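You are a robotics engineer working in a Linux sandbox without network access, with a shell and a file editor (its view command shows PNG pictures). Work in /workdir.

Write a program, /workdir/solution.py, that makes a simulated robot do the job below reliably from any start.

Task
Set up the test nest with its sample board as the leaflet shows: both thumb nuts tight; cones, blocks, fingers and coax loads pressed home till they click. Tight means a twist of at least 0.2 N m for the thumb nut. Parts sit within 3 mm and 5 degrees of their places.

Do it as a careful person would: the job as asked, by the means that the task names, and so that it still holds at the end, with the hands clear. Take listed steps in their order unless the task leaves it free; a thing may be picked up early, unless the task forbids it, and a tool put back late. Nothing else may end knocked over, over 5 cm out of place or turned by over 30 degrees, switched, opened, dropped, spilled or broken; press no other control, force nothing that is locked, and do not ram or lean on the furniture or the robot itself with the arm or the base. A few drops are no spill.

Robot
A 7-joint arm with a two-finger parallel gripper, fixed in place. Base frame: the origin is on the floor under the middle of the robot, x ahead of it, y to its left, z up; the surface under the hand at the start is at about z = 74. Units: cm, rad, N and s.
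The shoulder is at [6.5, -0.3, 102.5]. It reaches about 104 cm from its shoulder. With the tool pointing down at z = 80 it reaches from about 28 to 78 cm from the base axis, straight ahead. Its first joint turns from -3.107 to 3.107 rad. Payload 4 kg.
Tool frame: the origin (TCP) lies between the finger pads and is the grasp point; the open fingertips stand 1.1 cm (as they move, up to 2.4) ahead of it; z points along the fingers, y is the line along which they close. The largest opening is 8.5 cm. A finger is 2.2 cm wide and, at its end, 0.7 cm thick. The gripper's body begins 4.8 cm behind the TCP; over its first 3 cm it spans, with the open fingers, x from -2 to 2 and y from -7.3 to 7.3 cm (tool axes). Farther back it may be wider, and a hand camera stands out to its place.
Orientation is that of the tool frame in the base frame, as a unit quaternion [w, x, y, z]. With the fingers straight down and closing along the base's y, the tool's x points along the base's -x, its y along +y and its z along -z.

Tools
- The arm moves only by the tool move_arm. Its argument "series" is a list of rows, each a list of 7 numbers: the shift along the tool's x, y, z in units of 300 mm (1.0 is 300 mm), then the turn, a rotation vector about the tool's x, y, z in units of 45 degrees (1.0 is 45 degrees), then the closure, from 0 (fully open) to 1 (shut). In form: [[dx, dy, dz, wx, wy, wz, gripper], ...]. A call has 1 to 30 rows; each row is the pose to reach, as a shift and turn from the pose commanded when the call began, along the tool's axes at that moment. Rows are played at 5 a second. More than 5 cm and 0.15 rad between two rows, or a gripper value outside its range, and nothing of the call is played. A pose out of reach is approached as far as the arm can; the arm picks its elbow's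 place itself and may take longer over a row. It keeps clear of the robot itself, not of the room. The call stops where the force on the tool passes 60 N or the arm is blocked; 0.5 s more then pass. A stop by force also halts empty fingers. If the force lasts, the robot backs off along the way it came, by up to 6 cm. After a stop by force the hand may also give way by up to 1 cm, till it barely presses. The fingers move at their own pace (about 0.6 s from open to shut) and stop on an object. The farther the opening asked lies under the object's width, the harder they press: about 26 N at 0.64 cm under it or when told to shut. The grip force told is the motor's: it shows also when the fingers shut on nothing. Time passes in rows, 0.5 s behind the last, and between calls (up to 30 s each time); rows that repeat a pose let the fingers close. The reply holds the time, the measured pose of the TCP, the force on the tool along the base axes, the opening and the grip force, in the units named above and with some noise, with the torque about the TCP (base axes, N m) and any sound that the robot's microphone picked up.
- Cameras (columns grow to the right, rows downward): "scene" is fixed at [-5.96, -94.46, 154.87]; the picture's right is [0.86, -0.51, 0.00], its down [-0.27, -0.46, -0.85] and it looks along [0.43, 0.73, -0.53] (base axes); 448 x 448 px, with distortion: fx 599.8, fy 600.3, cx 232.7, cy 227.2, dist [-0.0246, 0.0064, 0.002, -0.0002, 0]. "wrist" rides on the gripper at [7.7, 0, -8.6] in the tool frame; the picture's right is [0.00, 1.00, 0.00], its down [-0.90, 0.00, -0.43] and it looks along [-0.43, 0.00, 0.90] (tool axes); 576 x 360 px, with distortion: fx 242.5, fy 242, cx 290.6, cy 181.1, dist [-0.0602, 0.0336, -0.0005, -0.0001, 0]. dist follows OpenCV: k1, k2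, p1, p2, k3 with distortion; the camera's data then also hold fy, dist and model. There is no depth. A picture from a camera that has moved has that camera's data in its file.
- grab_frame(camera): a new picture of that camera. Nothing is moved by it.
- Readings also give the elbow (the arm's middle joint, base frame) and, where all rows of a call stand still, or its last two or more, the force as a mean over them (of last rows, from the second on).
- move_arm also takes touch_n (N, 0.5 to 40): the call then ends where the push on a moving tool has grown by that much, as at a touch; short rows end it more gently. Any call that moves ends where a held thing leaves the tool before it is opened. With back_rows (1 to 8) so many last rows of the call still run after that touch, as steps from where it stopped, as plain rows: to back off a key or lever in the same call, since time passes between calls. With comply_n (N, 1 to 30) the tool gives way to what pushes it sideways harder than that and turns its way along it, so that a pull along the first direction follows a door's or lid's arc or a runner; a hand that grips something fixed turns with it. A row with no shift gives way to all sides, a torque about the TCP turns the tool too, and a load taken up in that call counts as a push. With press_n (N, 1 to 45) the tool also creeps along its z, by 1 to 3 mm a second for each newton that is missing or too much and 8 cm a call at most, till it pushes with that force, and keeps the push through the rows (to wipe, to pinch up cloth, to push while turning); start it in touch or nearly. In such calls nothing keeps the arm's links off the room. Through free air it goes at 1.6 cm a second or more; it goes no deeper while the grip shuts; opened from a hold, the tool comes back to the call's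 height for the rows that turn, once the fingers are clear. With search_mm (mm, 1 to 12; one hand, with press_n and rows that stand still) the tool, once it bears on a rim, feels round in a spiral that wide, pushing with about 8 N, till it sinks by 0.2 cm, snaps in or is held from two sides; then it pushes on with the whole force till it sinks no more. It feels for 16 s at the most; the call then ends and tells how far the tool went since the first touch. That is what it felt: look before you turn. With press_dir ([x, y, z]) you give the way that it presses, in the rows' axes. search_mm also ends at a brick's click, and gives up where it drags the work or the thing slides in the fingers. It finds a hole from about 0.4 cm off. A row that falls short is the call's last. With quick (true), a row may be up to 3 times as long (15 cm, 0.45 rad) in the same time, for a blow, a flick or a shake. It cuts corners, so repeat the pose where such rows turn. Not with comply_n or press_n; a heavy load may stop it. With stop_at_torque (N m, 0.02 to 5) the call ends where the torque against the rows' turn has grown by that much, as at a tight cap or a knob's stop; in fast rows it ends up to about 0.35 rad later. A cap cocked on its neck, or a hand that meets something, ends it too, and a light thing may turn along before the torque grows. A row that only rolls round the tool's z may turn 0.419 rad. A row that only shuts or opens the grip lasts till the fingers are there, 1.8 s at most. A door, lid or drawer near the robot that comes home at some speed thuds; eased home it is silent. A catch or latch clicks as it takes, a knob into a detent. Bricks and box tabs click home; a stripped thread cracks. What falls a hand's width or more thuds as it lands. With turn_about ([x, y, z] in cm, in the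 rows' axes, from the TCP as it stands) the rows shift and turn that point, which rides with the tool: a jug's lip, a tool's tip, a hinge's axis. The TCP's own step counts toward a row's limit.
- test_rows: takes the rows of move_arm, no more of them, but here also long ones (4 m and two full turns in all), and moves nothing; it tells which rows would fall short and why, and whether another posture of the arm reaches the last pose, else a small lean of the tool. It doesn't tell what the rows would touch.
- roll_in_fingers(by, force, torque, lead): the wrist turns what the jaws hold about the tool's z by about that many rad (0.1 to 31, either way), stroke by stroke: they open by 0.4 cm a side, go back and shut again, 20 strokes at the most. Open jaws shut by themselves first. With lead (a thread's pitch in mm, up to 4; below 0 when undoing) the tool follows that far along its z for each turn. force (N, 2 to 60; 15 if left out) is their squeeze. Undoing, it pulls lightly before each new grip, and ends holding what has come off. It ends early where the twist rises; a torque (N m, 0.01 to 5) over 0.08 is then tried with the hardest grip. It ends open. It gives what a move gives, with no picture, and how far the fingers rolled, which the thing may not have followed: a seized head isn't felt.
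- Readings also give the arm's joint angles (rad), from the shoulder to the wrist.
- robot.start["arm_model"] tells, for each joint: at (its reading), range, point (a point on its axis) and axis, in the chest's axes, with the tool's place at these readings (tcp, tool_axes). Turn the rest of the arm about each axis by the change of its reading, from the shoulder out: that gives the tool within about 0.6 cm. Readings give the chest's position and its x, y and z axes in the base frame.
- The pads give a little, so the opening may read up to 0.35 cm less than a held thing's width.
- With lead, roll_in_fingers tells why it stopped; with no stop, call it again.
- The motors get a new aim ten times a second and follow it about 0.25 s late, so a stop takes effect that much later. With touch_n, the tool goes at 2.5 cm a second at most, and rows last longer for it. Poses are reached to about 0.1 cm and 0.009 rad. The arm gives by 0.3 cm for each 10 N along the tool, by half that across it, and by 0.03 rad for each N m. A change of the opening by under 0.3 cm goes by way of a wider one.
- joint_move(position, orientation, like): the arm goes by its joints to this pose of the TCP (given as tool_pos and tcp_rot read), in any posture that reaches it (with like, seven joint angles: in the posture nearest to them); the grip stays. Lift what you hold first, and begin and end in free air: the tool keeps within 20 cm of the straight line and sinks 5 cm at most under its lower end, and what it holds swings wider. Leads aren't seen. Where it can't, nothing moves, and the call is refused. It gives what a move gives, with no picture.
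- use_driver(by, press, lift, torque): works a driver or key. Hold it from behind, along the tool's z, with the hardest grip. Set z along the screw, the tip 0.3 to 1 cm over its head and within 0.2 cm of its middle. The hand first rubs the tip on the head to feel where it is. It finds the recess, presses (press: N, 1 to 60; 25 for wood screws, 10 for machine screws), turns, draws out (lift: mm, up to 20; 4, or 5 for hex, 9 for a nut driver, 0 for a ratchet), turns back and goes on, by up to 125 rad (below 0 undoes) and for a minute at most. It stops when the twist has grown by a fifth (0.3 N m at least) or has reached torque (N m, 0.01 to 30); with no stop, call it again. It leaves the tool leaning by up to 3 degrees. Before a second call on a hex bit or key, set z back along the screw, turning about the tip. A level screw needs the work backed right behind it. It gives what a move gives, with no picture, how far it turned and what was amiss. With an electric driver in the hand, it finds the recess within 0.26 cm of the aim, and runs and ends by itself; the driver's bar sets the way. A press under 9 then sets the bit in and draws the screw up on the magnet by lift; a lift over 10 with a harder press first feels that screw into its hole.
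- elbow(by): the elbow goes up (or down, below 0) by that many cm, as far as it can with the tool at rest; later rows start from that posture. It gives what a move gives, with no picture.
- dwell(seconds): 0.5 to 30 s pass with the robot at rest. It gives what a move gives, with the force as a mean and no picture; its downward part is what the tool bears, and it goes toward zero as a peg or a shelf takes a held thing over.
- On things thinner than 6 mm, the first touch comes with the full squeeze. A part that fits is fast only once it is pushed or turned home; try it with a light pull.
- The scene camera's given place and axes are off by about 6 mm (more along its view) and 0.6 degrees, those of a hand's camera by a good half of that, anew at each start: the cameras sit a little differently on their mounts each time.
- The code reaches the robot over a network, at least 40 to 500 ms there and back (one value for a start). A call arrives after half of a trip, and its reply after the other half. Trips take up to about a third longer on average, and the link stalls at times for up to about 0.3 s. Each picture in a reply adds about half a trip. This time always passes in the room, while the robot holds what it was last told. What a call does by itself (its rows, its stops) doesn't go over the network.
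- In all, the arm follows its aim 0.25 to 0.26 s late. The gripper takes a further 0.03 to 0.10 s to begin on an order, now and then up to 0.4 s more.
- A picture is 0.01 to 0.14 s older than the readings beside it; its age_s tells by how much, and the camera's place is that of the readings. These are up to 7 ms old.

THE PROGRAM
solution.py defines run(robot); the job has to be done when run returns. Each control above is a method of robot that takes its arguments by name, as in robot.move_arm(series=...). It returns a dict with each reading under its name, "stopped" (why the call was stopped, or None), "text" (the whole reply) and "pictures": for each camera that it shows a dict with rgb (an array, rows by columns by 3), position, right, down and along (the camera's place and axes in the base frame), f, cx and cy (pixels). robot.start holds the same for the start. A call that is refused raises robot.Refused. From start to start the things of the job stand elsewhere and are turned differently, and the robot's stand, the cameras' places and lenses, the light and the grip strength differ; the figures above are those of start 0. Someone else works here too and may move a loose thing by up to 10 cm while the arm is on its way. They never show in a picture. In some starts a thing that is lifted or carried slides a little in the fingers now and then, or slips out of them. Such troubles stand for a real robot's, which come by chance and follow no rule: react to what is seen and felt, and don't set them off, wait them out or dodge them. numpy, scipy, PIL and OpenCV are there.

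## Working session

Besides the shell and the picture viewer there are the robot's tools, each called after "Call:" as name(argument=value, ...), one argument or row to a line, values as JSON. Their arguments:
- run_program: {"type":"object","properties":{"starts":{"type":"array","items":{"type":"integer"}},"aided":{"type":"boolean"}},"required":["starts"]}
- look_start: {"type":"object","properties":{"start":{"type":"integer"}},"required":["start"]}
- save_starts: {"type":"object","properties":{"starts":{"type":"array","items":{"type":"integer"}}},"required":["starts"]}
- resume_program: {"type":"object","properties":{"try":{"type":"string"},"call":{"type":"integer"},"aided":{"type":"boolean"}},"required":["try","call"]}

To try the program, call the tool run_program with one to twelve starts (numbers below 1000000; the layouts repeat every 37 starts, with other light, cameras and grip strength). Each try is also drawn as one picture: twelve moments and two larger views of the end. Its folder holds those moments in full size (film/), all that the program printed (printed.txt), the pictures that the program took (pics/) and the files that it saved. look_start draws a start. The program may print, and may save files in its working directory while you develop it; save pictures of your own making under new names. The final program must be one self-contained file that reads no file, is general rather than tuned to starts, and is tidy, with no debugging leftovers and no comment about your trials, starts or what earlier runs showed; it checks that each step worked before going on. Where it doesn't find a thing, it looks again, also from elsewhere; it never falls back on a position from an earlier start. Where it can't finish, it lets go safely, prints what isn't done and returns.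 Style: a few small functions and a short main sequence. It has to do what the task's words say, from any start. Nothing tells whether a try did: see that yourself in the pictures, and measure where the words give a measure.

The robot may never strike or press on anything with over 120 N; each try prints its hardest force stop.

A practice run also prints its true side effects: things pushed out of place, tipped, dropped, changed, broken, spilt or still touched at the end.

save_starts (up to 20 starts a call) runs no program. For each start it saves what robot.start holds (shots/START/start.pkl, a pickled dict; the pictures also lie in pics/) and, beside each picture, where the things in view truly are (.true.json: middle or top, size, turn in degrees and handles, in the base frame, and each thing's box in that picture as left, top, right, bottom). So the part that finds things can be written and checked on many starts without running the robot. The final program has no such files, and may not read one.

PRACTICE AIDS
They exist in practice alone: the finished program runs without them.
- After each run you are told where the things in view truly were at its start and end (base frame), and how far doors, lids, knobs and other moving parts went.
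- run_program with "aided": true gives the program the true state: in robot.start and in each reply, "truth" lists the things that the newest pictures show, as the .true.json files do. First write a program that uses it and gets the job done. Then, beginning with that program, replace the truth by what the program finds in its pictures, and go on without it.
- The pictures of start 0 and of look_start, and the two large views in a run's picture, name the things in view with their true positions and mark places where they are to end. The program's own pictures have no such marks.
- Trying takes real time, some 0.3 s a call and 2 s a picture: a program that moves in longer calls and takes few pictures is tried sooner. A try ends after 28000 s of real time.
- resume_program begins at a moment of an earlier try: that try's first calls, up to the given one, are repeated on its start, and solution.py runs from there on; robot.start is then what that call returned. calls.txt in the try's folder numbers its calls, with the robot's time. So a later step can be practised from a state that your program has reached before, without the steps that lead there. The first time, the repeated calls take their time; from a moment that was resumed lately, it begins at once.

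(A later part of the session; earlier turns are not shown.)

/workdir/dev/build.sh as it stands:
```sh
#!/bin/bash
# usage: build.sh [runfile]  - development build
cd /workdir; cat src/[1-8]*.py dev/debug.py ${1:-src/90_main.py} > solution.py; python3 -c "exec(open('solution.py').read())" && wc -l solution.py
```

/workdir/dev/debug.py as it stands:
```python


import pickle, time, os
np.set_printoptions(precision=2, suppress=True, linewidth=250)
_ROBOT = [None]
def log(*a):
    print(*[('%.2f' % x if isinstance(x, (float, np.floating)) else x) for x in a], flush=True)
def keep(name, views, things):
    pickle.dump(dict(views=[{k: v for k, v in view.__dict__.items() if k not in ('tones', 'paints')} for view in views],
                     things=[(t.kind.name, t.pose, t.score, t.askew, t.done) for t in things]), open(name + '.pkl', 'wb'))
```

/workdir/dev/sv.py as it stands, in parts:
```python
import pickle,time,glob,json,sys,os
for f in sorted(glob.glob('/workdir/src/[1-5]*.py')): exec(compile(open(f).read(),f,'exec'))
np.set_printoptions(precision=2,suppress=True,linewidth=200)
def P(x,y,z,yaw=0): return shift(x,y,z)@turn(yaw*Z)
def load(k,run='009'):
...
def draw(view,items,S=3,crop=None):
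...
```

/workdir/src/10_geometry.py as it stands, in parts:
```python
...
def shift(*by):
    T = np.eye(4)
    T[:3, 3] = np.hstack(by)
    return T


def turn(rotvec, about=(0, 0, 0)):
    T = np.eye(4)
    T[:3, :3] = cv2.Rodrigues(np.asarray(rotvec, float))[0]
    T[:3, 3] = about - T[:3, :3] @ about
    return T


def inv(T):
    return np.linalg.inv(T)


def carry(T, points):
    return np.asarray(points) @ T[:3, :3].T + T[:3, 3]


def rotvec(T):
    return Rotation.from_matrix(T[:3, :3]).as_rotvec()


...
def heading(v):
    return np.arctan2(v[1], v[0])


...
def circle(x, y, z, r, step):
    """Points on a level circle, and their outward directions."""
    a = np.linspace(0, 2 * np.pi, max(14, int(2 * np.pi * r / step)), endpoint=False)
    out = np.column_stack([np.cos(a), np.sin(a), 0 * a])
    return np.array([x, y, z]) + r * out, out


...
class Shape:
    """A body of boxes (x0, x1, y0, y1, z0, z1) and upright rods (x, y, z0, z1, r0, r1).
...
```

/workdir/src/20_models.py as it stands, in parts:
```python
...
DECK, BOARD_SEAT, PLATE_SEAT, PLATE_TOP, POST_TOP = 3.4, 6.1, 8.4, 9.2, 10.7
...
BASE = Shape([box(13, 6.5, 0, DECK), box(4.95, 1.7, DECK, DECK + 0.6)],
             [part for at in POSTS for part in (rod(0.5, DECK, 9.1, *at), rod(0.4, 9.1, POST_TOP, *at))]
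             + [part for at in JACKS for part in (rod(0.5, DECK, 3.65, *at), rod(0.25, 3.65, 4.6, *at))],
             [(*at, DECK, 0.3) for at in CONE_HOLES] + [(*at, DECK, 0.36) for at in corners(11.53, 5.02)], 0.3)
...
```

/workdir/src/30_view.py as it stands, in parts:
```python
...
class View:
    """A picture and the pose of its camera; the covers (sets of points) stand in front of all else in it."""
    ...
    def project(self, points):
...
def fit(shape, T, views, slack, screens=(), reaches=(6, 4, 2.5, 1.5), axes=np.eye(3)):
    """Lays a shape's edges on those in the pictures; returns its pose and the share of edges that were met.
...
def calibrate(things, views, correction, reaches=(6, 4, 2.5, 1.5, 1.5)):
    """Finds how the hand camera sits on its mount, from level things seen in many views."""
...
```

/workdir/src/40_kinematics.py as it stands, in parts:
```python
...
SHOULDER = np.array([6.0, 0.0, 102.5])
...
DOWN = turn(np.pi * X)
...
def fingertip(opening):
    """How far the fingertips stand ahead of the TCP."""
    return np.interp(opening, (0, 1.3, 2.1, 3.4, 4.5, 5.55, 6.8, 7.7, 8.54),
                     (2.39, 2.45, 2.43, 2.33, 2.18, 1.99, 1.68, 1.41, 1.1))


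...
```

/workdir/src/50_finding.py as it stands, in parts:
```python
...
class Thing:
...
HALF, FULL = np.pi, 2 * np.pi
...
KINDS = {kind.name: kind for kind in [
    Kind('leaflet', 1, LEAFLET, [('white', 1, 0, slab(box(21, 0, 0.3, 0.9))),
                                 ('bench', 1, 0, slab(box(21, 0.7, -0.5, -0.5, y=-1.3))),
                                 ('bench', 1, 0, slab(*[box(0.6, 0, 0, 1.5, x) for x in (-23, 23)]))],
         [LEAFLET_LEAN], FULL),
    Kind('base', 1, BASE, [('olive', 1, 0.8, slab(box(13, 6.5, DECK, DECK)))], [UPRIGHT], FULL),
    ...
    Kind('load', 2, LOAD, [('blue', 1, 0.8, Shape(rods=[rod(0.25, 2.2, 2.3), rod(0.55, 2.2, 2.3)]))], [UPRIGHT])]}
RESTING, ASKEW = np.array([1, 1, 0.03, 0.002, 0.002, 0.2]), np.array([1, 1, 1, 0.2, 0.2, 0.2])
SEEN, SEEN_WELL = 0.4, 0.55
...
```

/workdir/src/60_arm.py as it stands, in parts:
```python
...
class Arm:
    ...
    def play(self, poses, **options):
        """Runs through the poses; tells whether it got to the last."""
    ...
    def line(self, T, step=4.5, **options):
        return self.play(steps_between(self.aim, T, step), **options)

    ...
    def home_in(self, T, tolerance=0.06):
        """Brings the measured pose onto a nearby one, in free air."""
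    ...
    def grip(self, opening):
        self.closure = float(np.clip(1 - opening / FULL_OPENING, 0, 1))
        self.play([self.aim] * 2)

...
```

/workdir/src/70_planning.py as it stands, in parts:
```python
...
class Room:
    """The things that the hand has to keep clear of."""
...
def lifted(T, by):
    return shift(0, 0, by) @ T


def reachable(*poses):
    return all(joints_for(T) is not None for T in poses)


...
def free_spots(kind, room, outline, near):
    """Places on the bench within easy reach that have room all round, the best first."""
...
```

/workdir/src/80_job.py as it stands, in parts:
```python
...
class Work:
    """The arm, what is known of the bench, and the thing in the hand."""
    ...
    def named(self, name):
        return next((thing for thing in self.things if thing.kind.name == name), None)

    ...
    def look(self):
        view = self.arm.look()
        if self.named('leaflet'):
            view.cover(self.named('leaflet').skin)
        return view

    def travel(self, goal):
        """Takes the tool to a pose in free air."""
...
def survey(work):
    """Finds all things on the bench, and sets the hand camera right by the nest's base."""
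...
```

```bash
cd /workdir && sed -e "s/\"joints allow[^]]*]\",* *//; s/; the commanded pose[^]]*//; s/'mean force: //; s/the force on the tool changed by as much as was asked/TOUCH/" runs/013_start0/printed.txt | head -112 | cut -c1-260
```

```text
survey 5 [0.28 0.1  0.05] [('base', 0.74), ('leaf', 0.42), ('plat', 0.8), ('hold', 0.6), ('boar', 0.72), ('yell', 0.77), ('red ', 0.74), ('blue', 0.75), ('gree', 0.74), ('cone', 0.73), ('cone', 0.69), ('cone', 0.69), ('cone', 0.68), ('slee', 0.78), ('slee', 0.
cone direct 1.36 0.00 5.29 time: 62.8
t
  refit cone 0.79 [-0.04 -0.05  0.  ] 0.00
  gripped 1.36 1.40 [0.01 0.1  0.12] [-0.03  0.    0.  ] [-0.3 -0.8  2.7]
  lifted True 1.36 [-0.2  0.2 -0.3]
  in hand 0.20 [ 0.   -0.02 -0.  ] [0.05 0.05 0.  ]
  host 0.67 [-0.03 -0.03  0.04] 0.01
  down [0.04 0.16 0.92] [0.7 0.6 1.3] 1.36 ["stopped in row 6: TOUCH]
  press {'search_mm': 4} [-0.02 -0.13 -0.17] [0.2 0.3 1.8] 1.36 [[-0.44, -0.88, 9.34]', 'the tool went since the first touch: [-0.05, -0.33, -1.05]', 'heard: snap', 'stopped in row 8: it sank and bears again, or is held from two sides]
cone direct 1.32 0.00 4.13 time: 124.6

  refit cone 0.74 [-0.06 -0.05  0.  ] 0.00
  gripped 1.36 1.40 [-0.02 -0.05 -0.  ] [ 0.02 -0.05 -0.03] [-0.2  0.  -0.2]
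  lifted True 1.36 [-0.5 -1.1  0.5]
  in hand 0.42 [-0.19  0.06 -0.02] [-0.35 -1.71 -0.1 ]
  host 0.67 [ 0.  0. -0.] 0.06
  down [-0.06 -0.26  0.95] [-0.8  1.3  0.1] 1.36 ["stopped in row 8: TOUCH]
  press {'search_mm': 4} [-0.32 -0.08 -0.14] [-1.   1.4  1. ] 1.36 [[-0.49, -0.65, 9.04]', 'the tool went since the first touch: [-0.27, 0.17, -1.05]', 'heard: snap', 'stopped in row 8: it sank and bears again, or is held from two sides]
cone direct 1.34 0.00 2.02 time: 161.7

  refit cone 0.76 [-0.06 -0.05  0.  ] 0.00
  gripped 1.36 1.40 [-0.03  0.01  0.  ] [-0.03  0.01  0.  ] [-0.1 -0.4  0.5]
  lifted True 1.36 [ 0.2  0.7 -0.1]
  in hand 0.16 [-0.03 -0.03  0.01] [ 0.14 -0.77  0.02]
  host 0.64 [-0.01 -0.02  0.  ] 0.02
  down [-0.02 -0.07  0.38] [ 1.7 -0.3 -0.9] 1.36 ["stopped in row 10: TOUCH]
  press {} [-0.02 -0.1  -0.31] [-2.8 -2.2 29.4] 1.36 [[-2.86, -2.71, 22.38]', 'heard: snap']
cone direct 1.36 0.00 1.34 time: 195.0

  refit cone 0.84 [-0.01 -0.07  0.  ] 0.00
  gripped 1.42 1.40 [ 0.04 -0.03 -0.02] [ 0.04 -0.04 -0.02] [-0.6  1.2  0.5]
  lifted True 1.42 [0.7 0.5 0. ]
  in hand 0.40 [-0.2   0.07 -0.04] [0.06 0.38 0.01]
  host 0.72 [-0.    0.02 -0.02] 0.03
  down [0.07 0.06 0.92] [ 1.5 -0.2  0.6] 1.42 ["stopped in row 5: TOUCH]
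  press {'search_mm': 4} [-0.21 -0.05 -0.38] [ 0.5 -0.3  2. ] 1.42 [[-0.49, -0.35, 9.66]', 'the tool went since the first touch: [-0.27, -0.11, -1.32]', 'heard: snap', 'stopped in row 8: it sank and bears again, or is held from two sides]
yellow block direct 1.09 0.00 0.12 time: 231.1

  refit yellow block 0.88 [-0.06 -0.01  0.01] 0.01
  gripped 2.82 2.80 [ 0.02 -0.03 -0.04] [ 0.02 -0.03 -0.04] [ 0.6 -0.3  0.2]
  lifted True 2.82 [0.  0.2 0.1]
  in hand 0.83 [-0.14  0.08 -0.  ] [ 0.05 -1.23 -0.52]
  host 0.65 [ 0.02  0.   -0.  ] 0.05
  down [-0.19 -0.02  0.54] [-2.8  0.8  1.6] 2.82 ["stopped in row 6: TOUCH]
  press {'search_mm': 4} [-0.33 -0.04 -0.11] [-0.4 -0.8 -0.1] 2.82 [[-3.75, 1.45, 8.13]', 'the tool went since the first touch: [-0.16, -0.04, -0.63]', 'stopped in row 8: it sank and bears again, or is held from two sides]
red block direct 1.09 0.00 0.11 time: 265.4

  refit red block 0.86 [-0.   -0.13  0.  ] 0.02
  gripped 2.79 2.80 [-0.04 -0.02  0.08] [-0.04 -0.02  0.09] [-0.8  1.1  0. ]
  lifted True 2.79 [-0.3  0.6 -0.8]
  in hand 0.21 [0.02 0.1  0.01] [-0.03 -0.11  0.12]
  host 0.69 [-0.03 -0.02 -0.  ] 0.06
  down [-0.06 -0.13 -0.02] [-0.8 -1.1 -0.1] 2.79 ["stopped in row 8: TOUCH]
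  press {} [-0.06 -0.12 -0.04] [-8.  -0.4 28.5] 2.79 [[-6.61, -0.87, 25.55]', ]
blue block direct 1.07 0.00 0.13 time: 302.6

  refit blue block 0.79 [-0.09  0.03  0.  ] 0.01
  gripped 2.80 2.80 [ 0.01 -0.02 -0.03] [-0.   -0.02 -0.04] [0.1 0.3 0.3]
  lifted True 2.80 [-0.7 -0.8  0.7]
  in hand 0.70 [-0.06  0.08 -0.  ] [ 0.03 -0.26 -0.17]
  host 0.73 [-0.01  0.02 -0.01] 0.05
  down [-0.28  0.01  0.  ] [-2.8 -1.7  2.1] 2.80 []
  press {} [-0.28 -0.02 -0.18] [-11.   -2.7  29.4] 2.80 [[-10.4, -1.12, 25.56]', 'heard: snap']
green block staging 0.64 0.00 0.44
  refit green block 0.74 [-0.1  -0.09  0.  ] 0.00
  gripped 2.82 2.80 [-0.05 -0.04 -0.07] [-0.05 -0.06 -0.06] [0.2 0.2 0.2]
  lifted True 2.82 [ 0.3 -0.2  0.3]
  put [-0.02 -0.17  0.22] [-0.3 -0.1 -0.3]
green block direct 1.07 0.00 0.13 time: 365.4

  refit green block 0.90 [-0.14 -0.01  0.  ] 0.01
  gripped 2.80 2.80 [-0.04  0.02 -0.05] [-0.04  0.02 -0.04] [0.2 0.8 0.7]
  lifted True 2.80 [-0.4  0.4  0.7]
  in hand 0.21 [0.04 0.15 0.01] [-0.11 -0.05  0.42]
  host 0.69 [-0. -0. -0.] 0.03
  down [ 0.08 -0.07  0.03] [-1.  -1.5  1.2] 2.80 []
  press {} [ 0.05 -0.12 -0.16] [-8.6 -3.1 30.1] 2.80 [[-8.24, -2.64, 25.21]', 'heard: snap']
board direct 0.96 0.00 0.11 time: 397.1

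  askew 0.67 [-0.03  0.02 -0.06]
  gripped 3.20 3.20 [ 0.03 -0.06  0.01] [-0.03 -0.04 -0.02] [ 0.9 -0.4  1.2]
  lifted True 3.20 [ 0.3 -0.7  0. ]
  in hand 0.59 [-0.07  0.12  0.  ] [-0.67  0.75 -0.1 ]
  host 0.70 [0.06 0.03 0.03] 0.09
  down [ 0.07 -0.01  1.29] [ 0.3 -1.3  0. ] 3.20 ["stopped in row 5: TOUCH]
  press {'search_mm': 4} [-0.15  0.05  0.83] [ 1.2 -0.7  6.7] 3.20 [[0.34, -0.4, 7.34]', 'the tool went since the first touch: [-0.33, 0.07, -0.46]']
sleeve direct 0.47 0.00 1.53 time: 475.4

  refit sleeve 0.81 [-0.06 -0.11 -0.  ] 0.00
  gripped 2.12 2.18 [-0.04 -0.07  0.07] [-0.06 -0.05  0.05] [-0.2  0.   0. ]
  lifted True 2.12 [-0.9  0.2 -0.1]
  in hand 0.37 [-0.15  0.07  0.01] [-0.71 -4.79 -0.16]
  host 0.80 [-0.   -0.04 -0.01] 0.04
  down [0.1  0.08 7.27] [-1.   0.1  1.7] 2.12 ["stopped in row 4: TOUCH]
  press {'search_mm': 4} [-0.15 -0.18 -0.1 ] [-0.7 -0.6  1.6] 2.05 [[0.15, -0.46, 3.77]', 'the tool went since the first touch: [-0.26, -0.31, -7.33]', 'stopped in row 8: it sank and bears again, or is held from two sides]
sleeve staging 0.48 0.00 3.23
  refit sleeve 0.78 [-0.03 -0.15  0.  ] 0.00
  gripped 2.17 2.18 [ 0.06  0.01 -0.01] [ 0.07  0.01 -0.03] [-0.2  0.2  1.1]
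  lifted True 2.17 [-0.4 -0.6  0. ]
  put [-0.13 -0.08  0.  ] [-0.1  0.8  2.4]
sleeve direct 0.46 0.00 1.52 time: 544.4

  refit sleeve 0.83 [-0.15 -0.1  -0.  ] 0.00
  gripped 2.16 2.18 [-0.05  0.03  0.02] [-0.04 -0.01 -0.03] [-0.1  0.1 -0.1]
  lifted True 2.16 [ 0.8  0.5 -0.4]
  in hand 0.26 [-0.1   0.01  0.  ] [-1.42 -3.76 -0.31]
  host 0.77 [-0.02  0.07 -0.01] 0.04
  down [0.05 0.04 5.7 ] [-1.7 -0.2  1. ] 2.12 ["stopped in row 12: TOUCH]
  press {} [0.1  0.04 5.69] [-2.1  0.2  8. ] 2.12 [[-2.07, -0.19, 7.45]', ]
plate direct 0.46 0.00 0.12 time: 570.8
```

View /workdir/runs/013_start0/film.png

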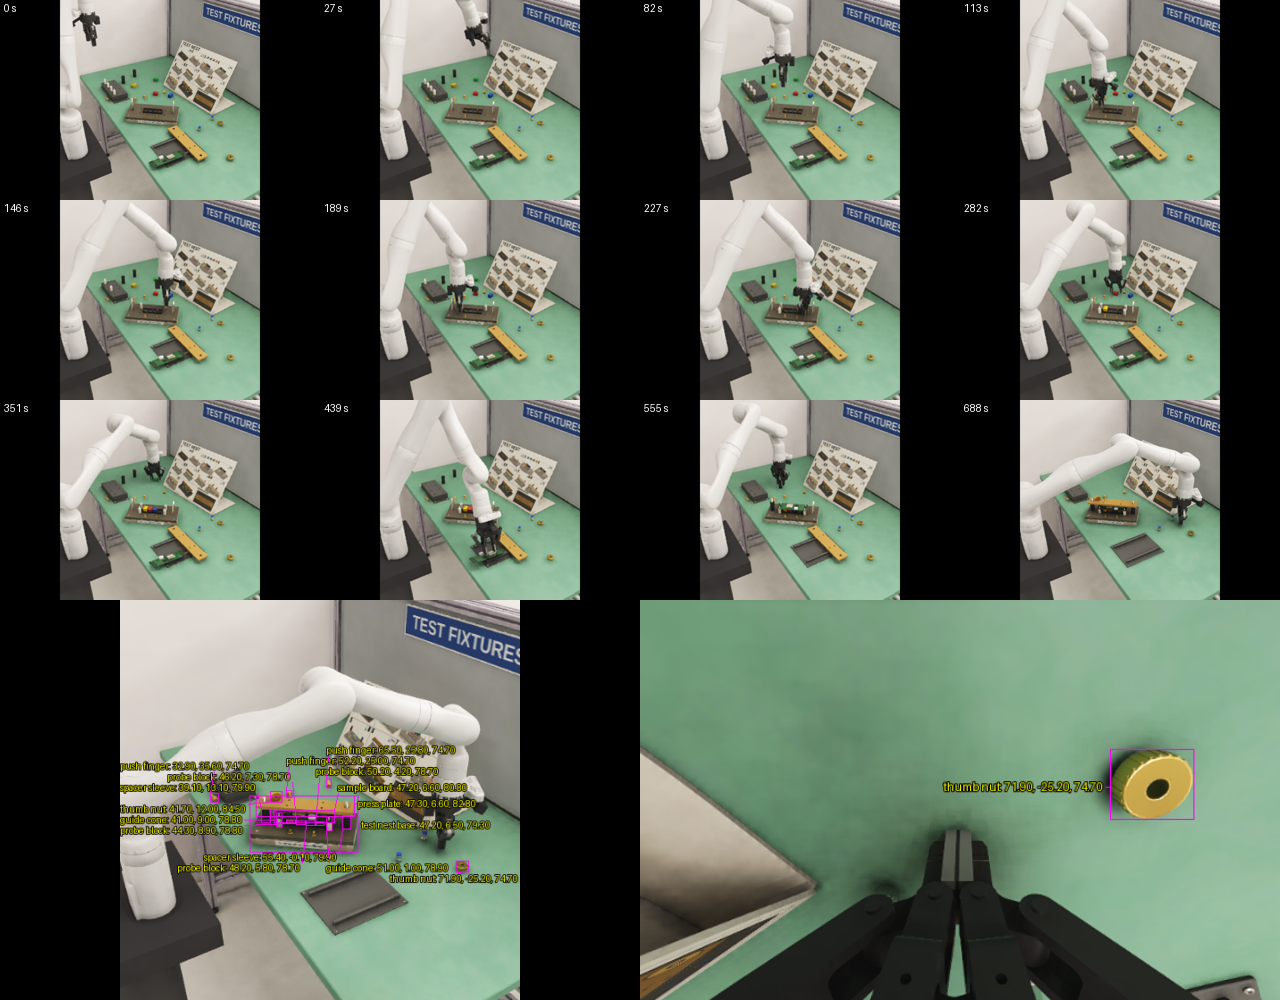

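```bash
cd /workdir && cat >> dev/sv.py <<'E'
def unkeep(run,name):
    d=pickle.load(open(f'/workdir/runs/{run}/{name}.pkl','rb')); views=[]
    for w in d['views']:
        v=View.__new__(View); v.__dict__.update(w); views.append(v)
    return views,[Thing(KINDS[n],T,s,a,dn) for n,T,s,a,dn in d['things']]
def crop(view,im,c,w,h,S):
    u=view.project(np.array([c],float))[0]*S; return cv2.getRectSubPix(im,(w,h),(float(u[0]),float(u[1])))
E
sed -i 's/\[1-5\]\*.py/[1-8]*.py/' dev/sv.py
cat > dev/t6.py <<'E'
exec(open('/workdir/dev/sv.py').read())
ims=[]
for k in (0,2,4,5,9,12):
    (v,),things=unkeep('013_start0',f'hover{k}')
    im=cv2.resize(v.rgb[:,:,::-1],None,fx=3,fy=3,interpolation=cv2.INTER_CUBIC); im=(255*(im/255)**.7).astype(np.uint8)
    c,_=cv2.findContours(cv2.resize(v.clear,None,fx=3,fy=3,interpolation=0),cv2.RETR_LIST,1); cv2.drawContours(im,c,-1,(0,255,255),1)
    for z in (0,1,2,2.43):
        u=v.project(carry(v.tool,[(1.1,0,z)]))[0]; cv2.circle(im,tuple(((u+.5)*3).astype(int)),2,(0,0,255),-1)
    ims.append(crop(v,im,carry(v.tool,(0,0,2.3)),540,540,3))
cv2.imwrite('v/a.png',np.vstack([np.hstack(ims[:3]),np.hstack(ims[3:])]))
E
python3 dev/t6.py
```

```text
(no output)
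```

View /workdir/v/a.png

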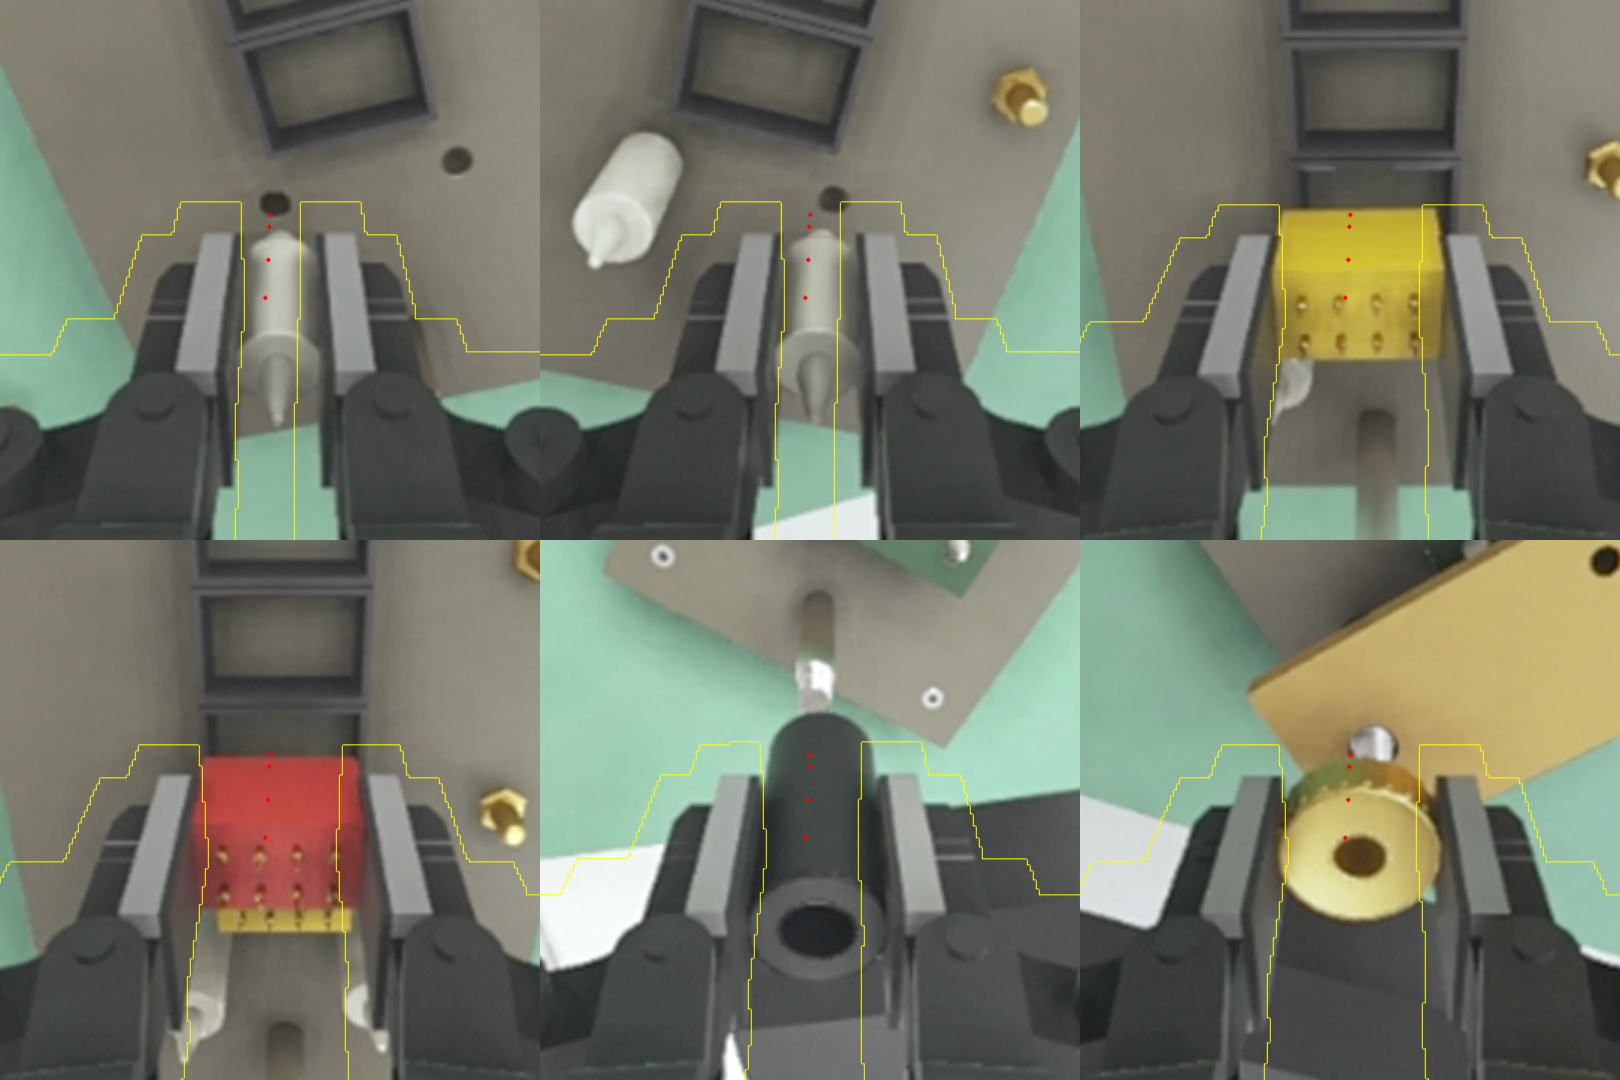

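```bash
cd /workdir && cat > dev/run_x.py <<'E'


def run(robot):
    work = Work(robot); arm = work.arm
    survey(work)
    pickle.dump((work.outline, arm.correction), open('state.pkl', 'wb'))
    base = work.named('base')
    spot = free_spots(KINDS['nut'], Room(work.things), work.outline, base.at)[0]
    T = shift(spot + 8 * Z) @ turn(heading(spot - SHOULDER) * Z) @ DOWN
    work.travel(T); V = []
    for o in (8.54, 5, 2.8, 1.4, 0):
        arm.grip(o); v = work.look(); v.opening = arm.opening; V.append(v)
    keep('pads', V, [])
    R = {}
    for name, step, kw in (('.05', .05, {}), ('.15', .15, {}), ('.5', .5, {}), ('.15t', .15, dict(touch_n=10))):
        E = []
        for k in range(5):
            arm.line(lifted(T, 1), step); a = (arm.pose - lifted(T, 1))[:3, 3]
            arm.line(T, step, **kw); b = (arm.pose - T)[:3, 3]
            arm.play([T] * 3); E.append(np.r_[a, b, (arm.pose - T)[:3, 3]])
        R[name] = np.array(E)
    pickle.dump(R, open('err.pkl', 'wb'))
    out = []
    for p in (spot, carry(base.pose, (-8.3, -5, DECK))):
        T = shift(p + (fingertip(0) + 0.7) * Z) @ turn(heading(base.pose[:, 0]) * Z) @ DOWN
        if not reachable(T): T = T @ turn(HALF * Z)
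        work.travel(lifted(T, 3)); arm.line(T); arm.home_in(T); f0 = arm.force
        arm.line(lifted(T, -1.3), 0.07, touch_n=2); out.append(arm.pose[2, 3] - fingertip(0) - p[2])
        arm.play([arm.aim] * 6, press_n=5); out.append(arm.pose[2, 3] - fingertip(0) - p[2])
        arm.line(lifted(T, 3)); arm.aim = arm.pose
    log('touch', np.array(out))
    log('cpu', time.process_time(), [k.name for k in KINDS.values() if sum(t.kind is k for t in work.things) < k.count])
E
sed -i "s/    log('survey', len(close).*/    log('survey', len(close), arm.correction[:3, 3], min((round(t.score, 2), t.kind.name) for t in work.things))/" src/80_job.py; dev/build.sh dev/run_x.py
```

```text
1311 solution.py
```

Call:
run_program(
  starts=[0,2,7,37],
)

```text
start 0: the program ran to its end; ended at 234 s after 129 calls; force stops 0; side effects: none; picture: runs/014_start0/film.png
truly, at the start (base frame, cm): test nest base middle [47.3, 6.5, 79.3], turned -39.0 degrees; sample board middle [37.1, -24.6, 76.0], turned 176.0 degrees; spacer sleeve middle [59.3, 53.8, 76.5], turned -93.0 degrees; spacer sleeve middle [49.1, 48.9, 76.5], turned 164.0 degrees; press plate middle [49.5, -20.5, 76.0], turned -90.0 degrees; guide cone middle [37.0, 48.0, 78.8], turned -90.0 degrees; guide cone middle [37.0, 43.0, 78.8], turned -90.0 degrees; guide cone middle [37.0, 38.0, 78.8], turned -90.0 degrees; guide cone middle [37.0, 33.0, 78.8], turned -90.0 degrees; probe block middle [52.7, 40.9, 75.3], turned 103.0 degrees; probe block middle [59.5, 25.4, 75.3], turned -132.0 degrees; probe block middle [65.9, 19.0, 75.3], turned 112.0 degrees; probe block middle [68.3, 41.1, 75.3], turned 45.0 degrees; thumb nut middle [72.8, -16.6, 74.7], turned -163.0 degrees; thumb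 nut middle [60.4, -37.3, 74.7], turned 145.0 degrees; push finger middle [32.9, 35.6, 74.7], turned -177.0 degrees
truly, at the end (base frame, cm): test nest base middle [47.3, 6.5, 79.3], turned -39.0 degrees; sample board middle [37.1, -24.6, 76.0], turned 176.0 degrees; spacer sleeve middle [49.1, 48.9, 76.5], turned 164.0 degrees; press plate middle [49.5, -20.5, 76.0], turned -90.0 degrees; guide cone middle [37.0, 48.0, 78.8], turned -90.0 degrees; guide cone middle [37.0, 43.0, 78.8], turned -90.0 degrees; guide cone middle [37.0, 38.0, 78.8], turned -90.0 degrees; guide cone middle [37.0, 33.0, 78.8], turned -90.0 degrees; probe block middle [59.5, 25.4, 75.3], turned -132.0 degrees; probe block middle [65.9, 19.0, 75.3], turned 112.0 degrees; probe block middle [68.3, 41.1, 75.3], turned 45.0 degrees; thumb nut middle [72.8, -16.6, 74.7], turned -163.0 degrees; thumb nut middle [60.4, -37.3, 74.7], turned 145.0 degrees; push finger middle [32.9, 35.6, 74.7], turned -177.0 degrees; push finger middle [52.2, 25.0, 74.7], turned 164.0 degrees; push finger middle [65.5, 25.8, 74.7], turned -26.0 degrees
survey 5 [0.27 0.13 0.03] (0.48, 'tray')
touch [ 0.01  0.01 -0.09 -0.1 ]
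cpu 22.59 []

start 2: the program ran to its end; ended at 228 s after 124 calls; force stops 0; side effects: none; picture: runs/014_start2/film.png
truly, at the start (base frame, cm): test nest base middle [56.9, 8.8, 79.3], turned 87.0 degrees; sample board middle [70.5, -25.4, 74.6], turned 178.0 degrees; spacer sleeve middle [54.9, 34.1, 76.5], turned 34.0 degrees; spacer sleeve middle [46.5, 17.3, 76.5], turned 159.0 degrees; press plate middle [54.5, -25.5, 76.0], turned -90.0 degrees; guide cone middle [42.0, 43.0, 78.8], turned -90.0 degrees; guide cone middle [42.0, 38.0, 78.8], turned -90.0 degrees; guide cone middle [42.0, 33.0, 78.8], turned -90.0 degrees; guide cone middle [42.0, 28.0, 78.8], turned -90.0 degrees; probe block middle [54.8, 28.1, 75.3], turned -99.0 degrees; probe block middle [37.6, 49.0, 75.3], turned -39.0 degrees; probe block middle [36.2, 31.4, 75.3], turned -51.0 degrees; probe block middle [68.6, 26.5, 75.3], turned 63.0 degrees; thumb nut middle [65.2, -15.9, 74.7], turned -83.0 degrees; thumb nut middle [69.7, -3.8, 74.7], turned -96.0 degrees; push finger middle [45.1, 25.3, 76.6], turned 24.0 degrees
truly, at the end (base frame, cm): test nest base middle [56.9, 8.8, 79.3], turned 87.0 degrees; sample board middle [70.5, -25.4, 74.6], turned 178.0 degrees; spacer sleeve middle [54.9, 34.1, 76.5], turned 34.0 degrees; spacer sleeve middle [46.5, 17.3, 76.5], turned 159.0 degrees; press plate middle [54.5, -25.5, 76.0], turned -90.0 degrees; guide cone middle [42.0, 43.0, 78.8], turned -90.0 degrees; guide cone middle [42.0, 38.0, 78.8], turned -90.0 degrees; guide cone middle [42.0, 33.0, 78.8], turned -90.0 degrees; guide cone middle [42.0, 28.0, 78.8], turned -90.0 degrees; probe block middle [54.8, 28.1, 75.3], turned -99.0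 degrees; probe block middle [37.6, 49.0, 75.3], turned -39.0 degrees; probe block middle [36.2, 31.4, 75.3], turned -51.0 degrees; probe block middle [68.6, 26.5, 75.3], turned 63.0 degrees; thumb nut middle [65.2, -15.9, 74.7], turned -83.0 degrees; thumb nut middle [69.7, -3.8, 74.7], turned -96.0 degrees; push finger middle [45.1, 25.3, 76.6], turned 24.0 degrees
survey 5 [ 0.24 -0.16 -0.09] (0.51, 'leaflet')
touch [0.01 0.   0.02 0.01]
cpu 20.04 []

start 7: the program ran to its end; ended at 249 s after 128 calls; force stops 0; side effects: none; picture: runs/014_start7/film.png
truly, at the start (base frame, cm): test nest base middle [41.9, 11.8, 79.3], turned 113.0 degrees; sample board middle [33.1, -7.8, 74.6], turned 177.0 degrees; spacer sleeve middle [26.4, 42.5, 76.5], turned 147.0 degrees; spacer sleeve middle [60.9, 10.6, 76.5], turned 46.0 degrees; press plate middle [44.5, -20.5, 76.0], turned -90.0 degrees; guide cone middle [32.0, 48.0, 78.8], turned -90.0 degrees; guide cone middle [32.0, 43.0, 78.8], turned -90.0 degrees; guide cone middle [32.0, 38.0, 78.8], turned -90.0 degrees; guide cone middle [32.0, 33.0, 78.8], turned -90.0 degrees; probe block middle [26.9, 56.2, 75.3], turned -48.0 degrees; probe block middle [49.7, 40.7, 75.3], turned -88.0 degrees; probe block middle [61.3, 4.6, 75.3], turned -14.0 degrees; probe block middle [26.1, 12.8, 75.3], turned 137.0 degrees; thumb nut middle [58.0, 20.5, 74.7], turned -84.0 degrees; thumb nut middle [61.4, -25.6, 74.7], turned -4.0 degrees; push finger middle [44.4, 32.9, 74.7], turned -56.0 degrees
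truly, at the end (base frame, cm): test nest base middle [41.9, 11.8, 79.3], turned 113.0 degrees; sample board middle [33.1, -7.8, 74.6], turned 177.0 degrees; spacer sleeve middle [26.4, 42.5, 76.5], turned 147.0 degrees; spacer sleeve middle [60.9, 10.6, 76.5], turned 46.0 degrees; press plate middle [44.5, -20.5, 76.0], turned -90.0 degrees; guide cone middle [32.0, 48.0, 78.8], turned -90.0 degrees; guide cone middle [32.0, 43.0, 78.8], turned -90.0 degrees; guide cone middle [32.0, 38.0, 78.8], turned -90.0 degrees; guide cone middle [32.0, 33.0, 78.8], turned -90.0 degrees; probe block middle [26.9, 56.2, 75.3], turned -48.0 degrees; probe block middle [49.7, 40.7, 75.3], turned -88.0 degrees; probe block middle [61.3, 4.6, 75.3], turned -14.0 degrees; probe block middle [26.1, 12.8, 75.3], turned 137.0 degrees; thumb nut middle [58.0, 20.5, 74.7], turned -84.0 degrees; thumb nut middle [61.4, -25.6, 74.7], turned -4.0 degrees; push finger middle [44.4, 32.9, 74.7], turned -56.0 degrees
survey 5 [0.11 0.2  0.85] (0.46, 'leaflet')
touch [ 0.   -0.01  0.01  0.01]
cpu 19.42 ['yellow block', 'cone']

start 37: the program ran to its end; ended at 243 s after 129 calls; force stops 0; side effects: none; picture: runs/014_start37/film.png
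truly, at the start (base frame, cm): test nest base middle [47.3, 6.5, 79.3], turned -39.0 degrees; sample board middle [37.1, -24.6, 76.0], turned 176.0 degrees; spacer sleeve middle [59.3, 53.8, 76.5], turned -93.0 degrees; spacer sleeve middle [49.1, 48.9, 76.5], turned 164.0 degrees; press plate middle [49.5, -20.5, 76.0], turned -90.0 degrees; guide cone middle [37.0, 48.0, 78.8], turned -90.0 degrees; guide cone middle [37.0, 43.0, 78.8], turned -90.0 degrees; guide cone middle [37.0, 38.0, 78.8], turned -90.0 degrees; guide cone middle [37.0, 33.0, 78.8], turned -90.0 degrees; probe block middle [52.7, 40.9, 75.3], turned 103.0 degrees; probe block middle [59.5, 25.4, 75.3], turned -132.0 degrees; probe block middle [65.9, 19.0, 75.3], turned 112.0 degrees; probe block middle [68.3, 41.1, 75.3], turned 45.0 degrees; thumb nut middle [72.8, -16.6, 74.7], turned -163.0 degrees; thumb nut middle [60.4, -37.3, 74.7], turned 145.0 degrees; push finger middle [32.9, 35.6, 74.7], turned -177.0 degrees
truly, at the end (base frame, cm): test nest base middle [47.3, 6.5, 79.3], turned -39.0 degrees; sample board middle [37.1, -24.6, 76.0], turned 176.0 degrees; spacer sleeve middle [49.1, 48.9, 76.5], turned 164.0 degrees; press plate middle [49.5, -20.5, 76.0], turned -90.0 degrees; guide cone middle [37.0, 48.0, 78.8], turned -90.0 degrees; guide cone middle [37.0, 43.0, 78.8], turned -90.0 degrees; guide cone middle [37.0, 38.0, 78.8], turned -90.0 degrees; guide cone middle [37.0, 33.0, 78.8], turned -90.0 degrees; probe block middle [59.5, 25.4, 75.3], turned -132.0 degrees; probe block middle [65.9, 19.0, 75.3], turned 112.0 degrees; probe block middle [68.3, 41.1, 75.3], turned 45.0 degrees; thumb nut middle [72.8, -16.6, 74.7], turned -163.0 degrees; thumb nut middle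 [60.4, -37.3, 74.7], turned 145.0 degrees; push finger middle [32.9, 35.6, 74.7], turned -177.0 degrees; push finger middle [52.2, 25.0, 74.7], turned 164.0 degrees; push finger middle [65.5, 25.8, 74.7], turned -26.0 degrees
survey 5 [ 0.17 -0.11 -0.13] (0.49, 'load')
touch [-0.01 -0.02  0.17  0.16]
cpu 26.74 ['tray']
```

```bash
cd /workdir && sed -i 's/RESTING, ASKEW = np.array(\[1, 1, 0.03, 0.002, 0.002, 0.2\])/RESTING, ASKEW = np.array([1, 1, 0, 0, 0, 0.2])/' src/50_finding.py && cat > dev/t7.py <<'E'
exec(open('/workdir/dev/sv.py').read())
ims=[]
for k in (0,2,7,37):
    run=f'014_start{k}'; views,things=unkeep(run,'survey'); _,c=pickle.load(open(f'/workdir/runs/{run}/state.pkl','rb'))
    b=things[0]; print(k,'base',b.pose[:3,3],b.pose[2,:2]*100)
    b.pose=P(*b.pose[:2,3],74,heading(b.pose[:,0])); c=calibrate([b],views,c); c=calibrate([b],views,c); print(' cal',c[:3,3],rotvec(c)*100,b.pose[:3,3])
    print(' per view',*[fit(BASE,b.pose,[v],RESTING)[0][:2,3]-b.pose[:2,3] for v in views[-5:]])
    V,_=unkeep(run,'pads')
    for v in V:
        v.pose=v.given@c; v.clear[:]=1; h=v.opening/2; t=fingertip(v.opening)
        pads=Shape([(-1.1,1.1,h,h+.7,t-3.75,t),(-1.1,1.1,-h-.7,-h,t-3.75,t)],step=.15)
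        if v is V[0] or v is V[2]: 
            im=draw(v,[(pads,v.tool)],3); ims.append(crop(v,im,carry(v.tool,(1.1,h*(v is V[0]),t-1.6)),440,400,3))
    R=pickle.load(open(f'/workdir/runs/{run}/err.pkl','rb'))
    for n,E in R.items(): print('  ',n,'rms',np.sqrt((E**2).mean(0)),'x',E[:,3])
cv2.imwrite('v/a.png',np.vstack([np.hstack(ims[::2]),np.hstack(ims[1::2])]))
E
python3 dev/t7.py
```

```text
0 base [47.38  6.65 74.09] [-0.02  0.13]
 cal [0.27 0.06 0.13] [-0.09 -0.09  0.2 ] [47.38  6.65 74.  ]
 per view [0.03 0.01] [-0.   -0.05] [-0.02 -0.01] [-0.01  0.01] [-0.02  0.01]
   .05 rms [0.04 0.04 0.08 0.1  0.06 0.03 0.09 0.06 0.03] x [-0.13  0.08 -0.15  0.    0.05]
   .15 rms [0.07 0.05 0.05 0.06 0.05 0.06 0.06 0.05 0.05] x [-0.03  0.01  0.13  0.01  0.05]
   .5 rms [0.09 0.06 0.05 0.04 0.04 0.06 0.04 0.04 0.06] x [ 0.02 -0.02  0.03 -0.08  0.02]
   .15t rms [0.05 0.05 0.04 0.08 0.05 0.06 0.08 0.05 0.08] x [-0.04  0.1   0.02  0.06  0.14]
2 base [56.81  8.82 73.99] [0.11 0.01]
 cal [ 0.23 -0.15 -0.09] [ 0.41  0.72 -0.19] [56.81  8.81 74.  ]
 per view [-0.04 -0.02] [0.01 0.01] [-0.04  0.01] [-0.   -0.01] [0.02 0.01]
   .05 rms [0.05 0.05 0.05 0.02 0.04 0.03 0.02 0.05 0.01] x [-0.02 -0.01 -0.03 -0.01  0.04]
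   .15 rms [0.05 0.05 0.05 0.03 0.03 0.05 0.03 0.03 0.03] x [ 0.02  0.01  0.02  0.04 -0.04]
   .5 rms [0.07 0.05 0.05 0.06 0.04 0.05 0.06 0.04 0.05] x [-0.04  0.03  0.07  0.1   0.03]
   .15t rms [0.04 0.04 0.02 0.03 0.03 0.06 0.04 0.02 0.07] x [-0.03 -0.03 -0.03  0.03 -0.04]
7 base [41.95 11.99 73.98] [ 0.06 -0.08]
 cal [0.1  0.21 0.82] [ 0.01  0.31 -0.  ] [41.95 11.99 74.  ]
 per view [-0.01  0.01] [0.01 0.  ] [-0.03  0.  ] [0.01 0.01] [-0.02 -0.02]
   .05 rms [0.03 0.03 0.03 0.05 0.02 0.02 0.04 0.02 0.02] x [ 0.   -0.03 -0.03  0.09  0.03]
   .15 rms [0.02 0.04 0.03 0.03 0.02 0.03 0.02 0.02 0.04] x [ 0.03 -0.03 -0.04 -0.01  0.02]
   .5 rms [0.05 0.06 0.03 0.05 0.05 0.04 0.06 0.05 0.04] x [ 0.02 -0.01  0.11  0.04  0.  ]
   .15t rms [0.07 0.02 0.05 0.05 0.03 0.04 0.04 0.03 0.03] x [-0.06 -0.02  0.07  0.04  0.04]
37 base [47.38  6.59 73.85] [0.01 0.12]
 cal [ 0.18 -0.02 -0.28] [-0.32 -0.13  0.14] [47.37  6.59 74.  ]
 per view [-0.02  0.  ] [-0.    0.01] [ 0.01 -0.04] [-0.   -0.02] [-0.01 -0.01]
   .05 rms [0.06 0.05 0.06 0.03 0.01 0.04 0.03 0.01 0.04] x [ 0.03  0.04  0.03 -0.02  0.01]
   .15 rms [0.03 0.04 0.03 0.02 0.02 0.03 0.02 0.02 0.01] x [ 0.02 -0.02 -0.02  0.03  0.02]
   .5 rms [0.03 0.03 0.02 0.01 0.02 0.06 0.01 0.02 0.05] x [ 0.   -0.01  0.    0.02  0.01]
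   .15t rms [0.04 0.02 0.03 0.02 0.03 0.05 0.02 0.03 0.03] x [-0.02  0.03  0.02  0.   -0.03]
```

View /workdir/v/a.png

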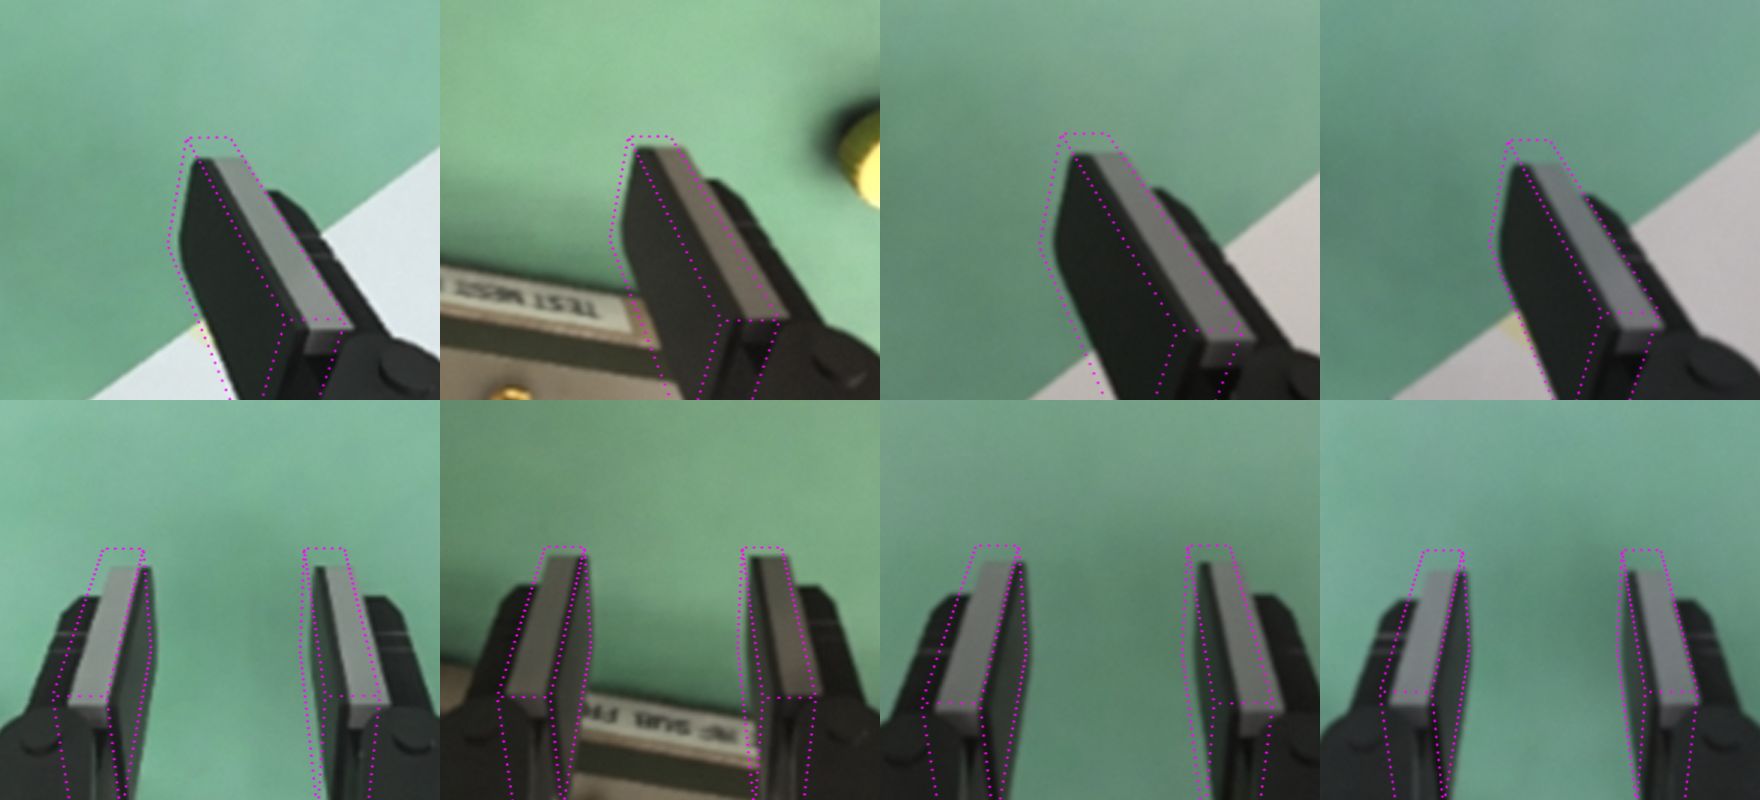

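```bash
cd /workdir && cat > dev/t8.py <<'E'
exec(open('/workdir/dev/sv.py').read())
np.set_printoptions(precision=3)
for n in ('B0','B3','B5','B7','B9','LO3'):
    p=pickle.load(open(f'/workdir/runs/007_start0/{n}.pkl','rb')); T=shift(p['tool_pos']); T[:3,:3]=p['R']; M=inv(T)@View(p).given; print(n,M[:3,3],rotvec(M),heading(T[:,0]).round(2))
for k in (0,2,7,37):
    run=f'014_start{k}'; views,things=unkeep(run,'survey'); _,c=pickle.load(open(f'/workdir/runs/{run}/state.pkl','rb'))
    b=things[0]; b.pose=P(*b.pose[:2,3],74,heading(b.pose[:,0])); c=calibrate([b],views,c); c=calibrate([b],views,c)
    V,_=unkeep(run,'pads'); m=inv(V[0].tool)@V[0].given
    print(k,'mount given',m[:3,3],'calibrated',(m@c)[:3,3],rotvec(inv(shift(0,0,0))@m@c))
    for v in V:
        v.pose=v.given@c; v.clear[:]=1; h=v.opening/2; t=fingertip(v.opening)-.15
        pads=Shape([(-1.1,1.1,h,h+.7,t-3.5,t),(-1.1,1.1,-h-.7,-h,t-3.5,t)],step=.15)
        T,s=fit(pads,v.tool,[v],np.array([.3,.3,0,0,0,0]),reaches=(7,5,3,2,1.5),axes=v.tool[:3,:3]); print('   ',v.opening,(inv(v.tool)@T)[:2,3],round(s,2),end='')
    print()
E
python3 dev/t8.py
```

```text
B0 [ 7.798 -0.107 -8.645] [-0.349 -0.35   1.543] 0.0
B3 [ 7.649  0.137 -8.689] [-0.35  -0.348  1.542] 2.5
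B5 [ 7.815 -0.093 -8.626] [-0.348 -0.348  1.542] -0.0
B7 [ 7.821 -0.102 -8.61 ] [-0.348 -0.35   1.541] -0.0
B9 [ 7.805 -0.004 -8.693] [-0.349 -0.347  1.542] 0.9
LO3 [ 7.759  0.06  -8.712] [-0.348 -0.35   1.544] 1.25
0 mount given [ 7.58  0.12 -8.65] calibrated [ 7.47   0.39  -8.563] [-0.35  -0.35   1.545]
    8.55 [-0.164  0.157] 0.49    5.01 [-0.157  0.156] 0.46    2.79 [-0.125  0.151] 0.48    1.38 [-0.261  0.123] 0.47    0.0 [-0.241  0.098] 0.49
2 mount given [ 7.77   0.084 -8.64 ] calibrated [ 7.947  0.319 -8.658] [-0.35  -0.34   1.538]
    8.52 [0.075 0.101] 0.44    4.99 [0.123 0.105] 0.48    2.8 [0.072 0.103] 0.47    1.41 [-0.063  0.082] 0.52    0.02 [-0.047  0.01 ] 0.46
7 mount given [ 7.65  0.15 -8.67] calibrated [ 7.103  0.255 -8.019] [-0.351 -0.346  1.542]
    8.52 [0.081 0.115] 0.25    5.0 [-0.054  0.143] 0.43    2.78 [-0.231  0.082] 0.42    1.45 [-0.227  0.147] 0.65    0.01 [-0.222  0.064] 0.46
37 mount given [ 7.56  0.02 -8.67] calibrated [ 7.696  0.204 -8.913] [-0.352 -0.352  1.543]
    8.51 [-0.085  0.087] 0.32    5.06 [-0.212  0.078] 0.43    2.85 [-0.23   0.077] 0.54    1.43 [-0.333  0.065] 0.49    0.0 [-0.327  0.015] 0.47
```

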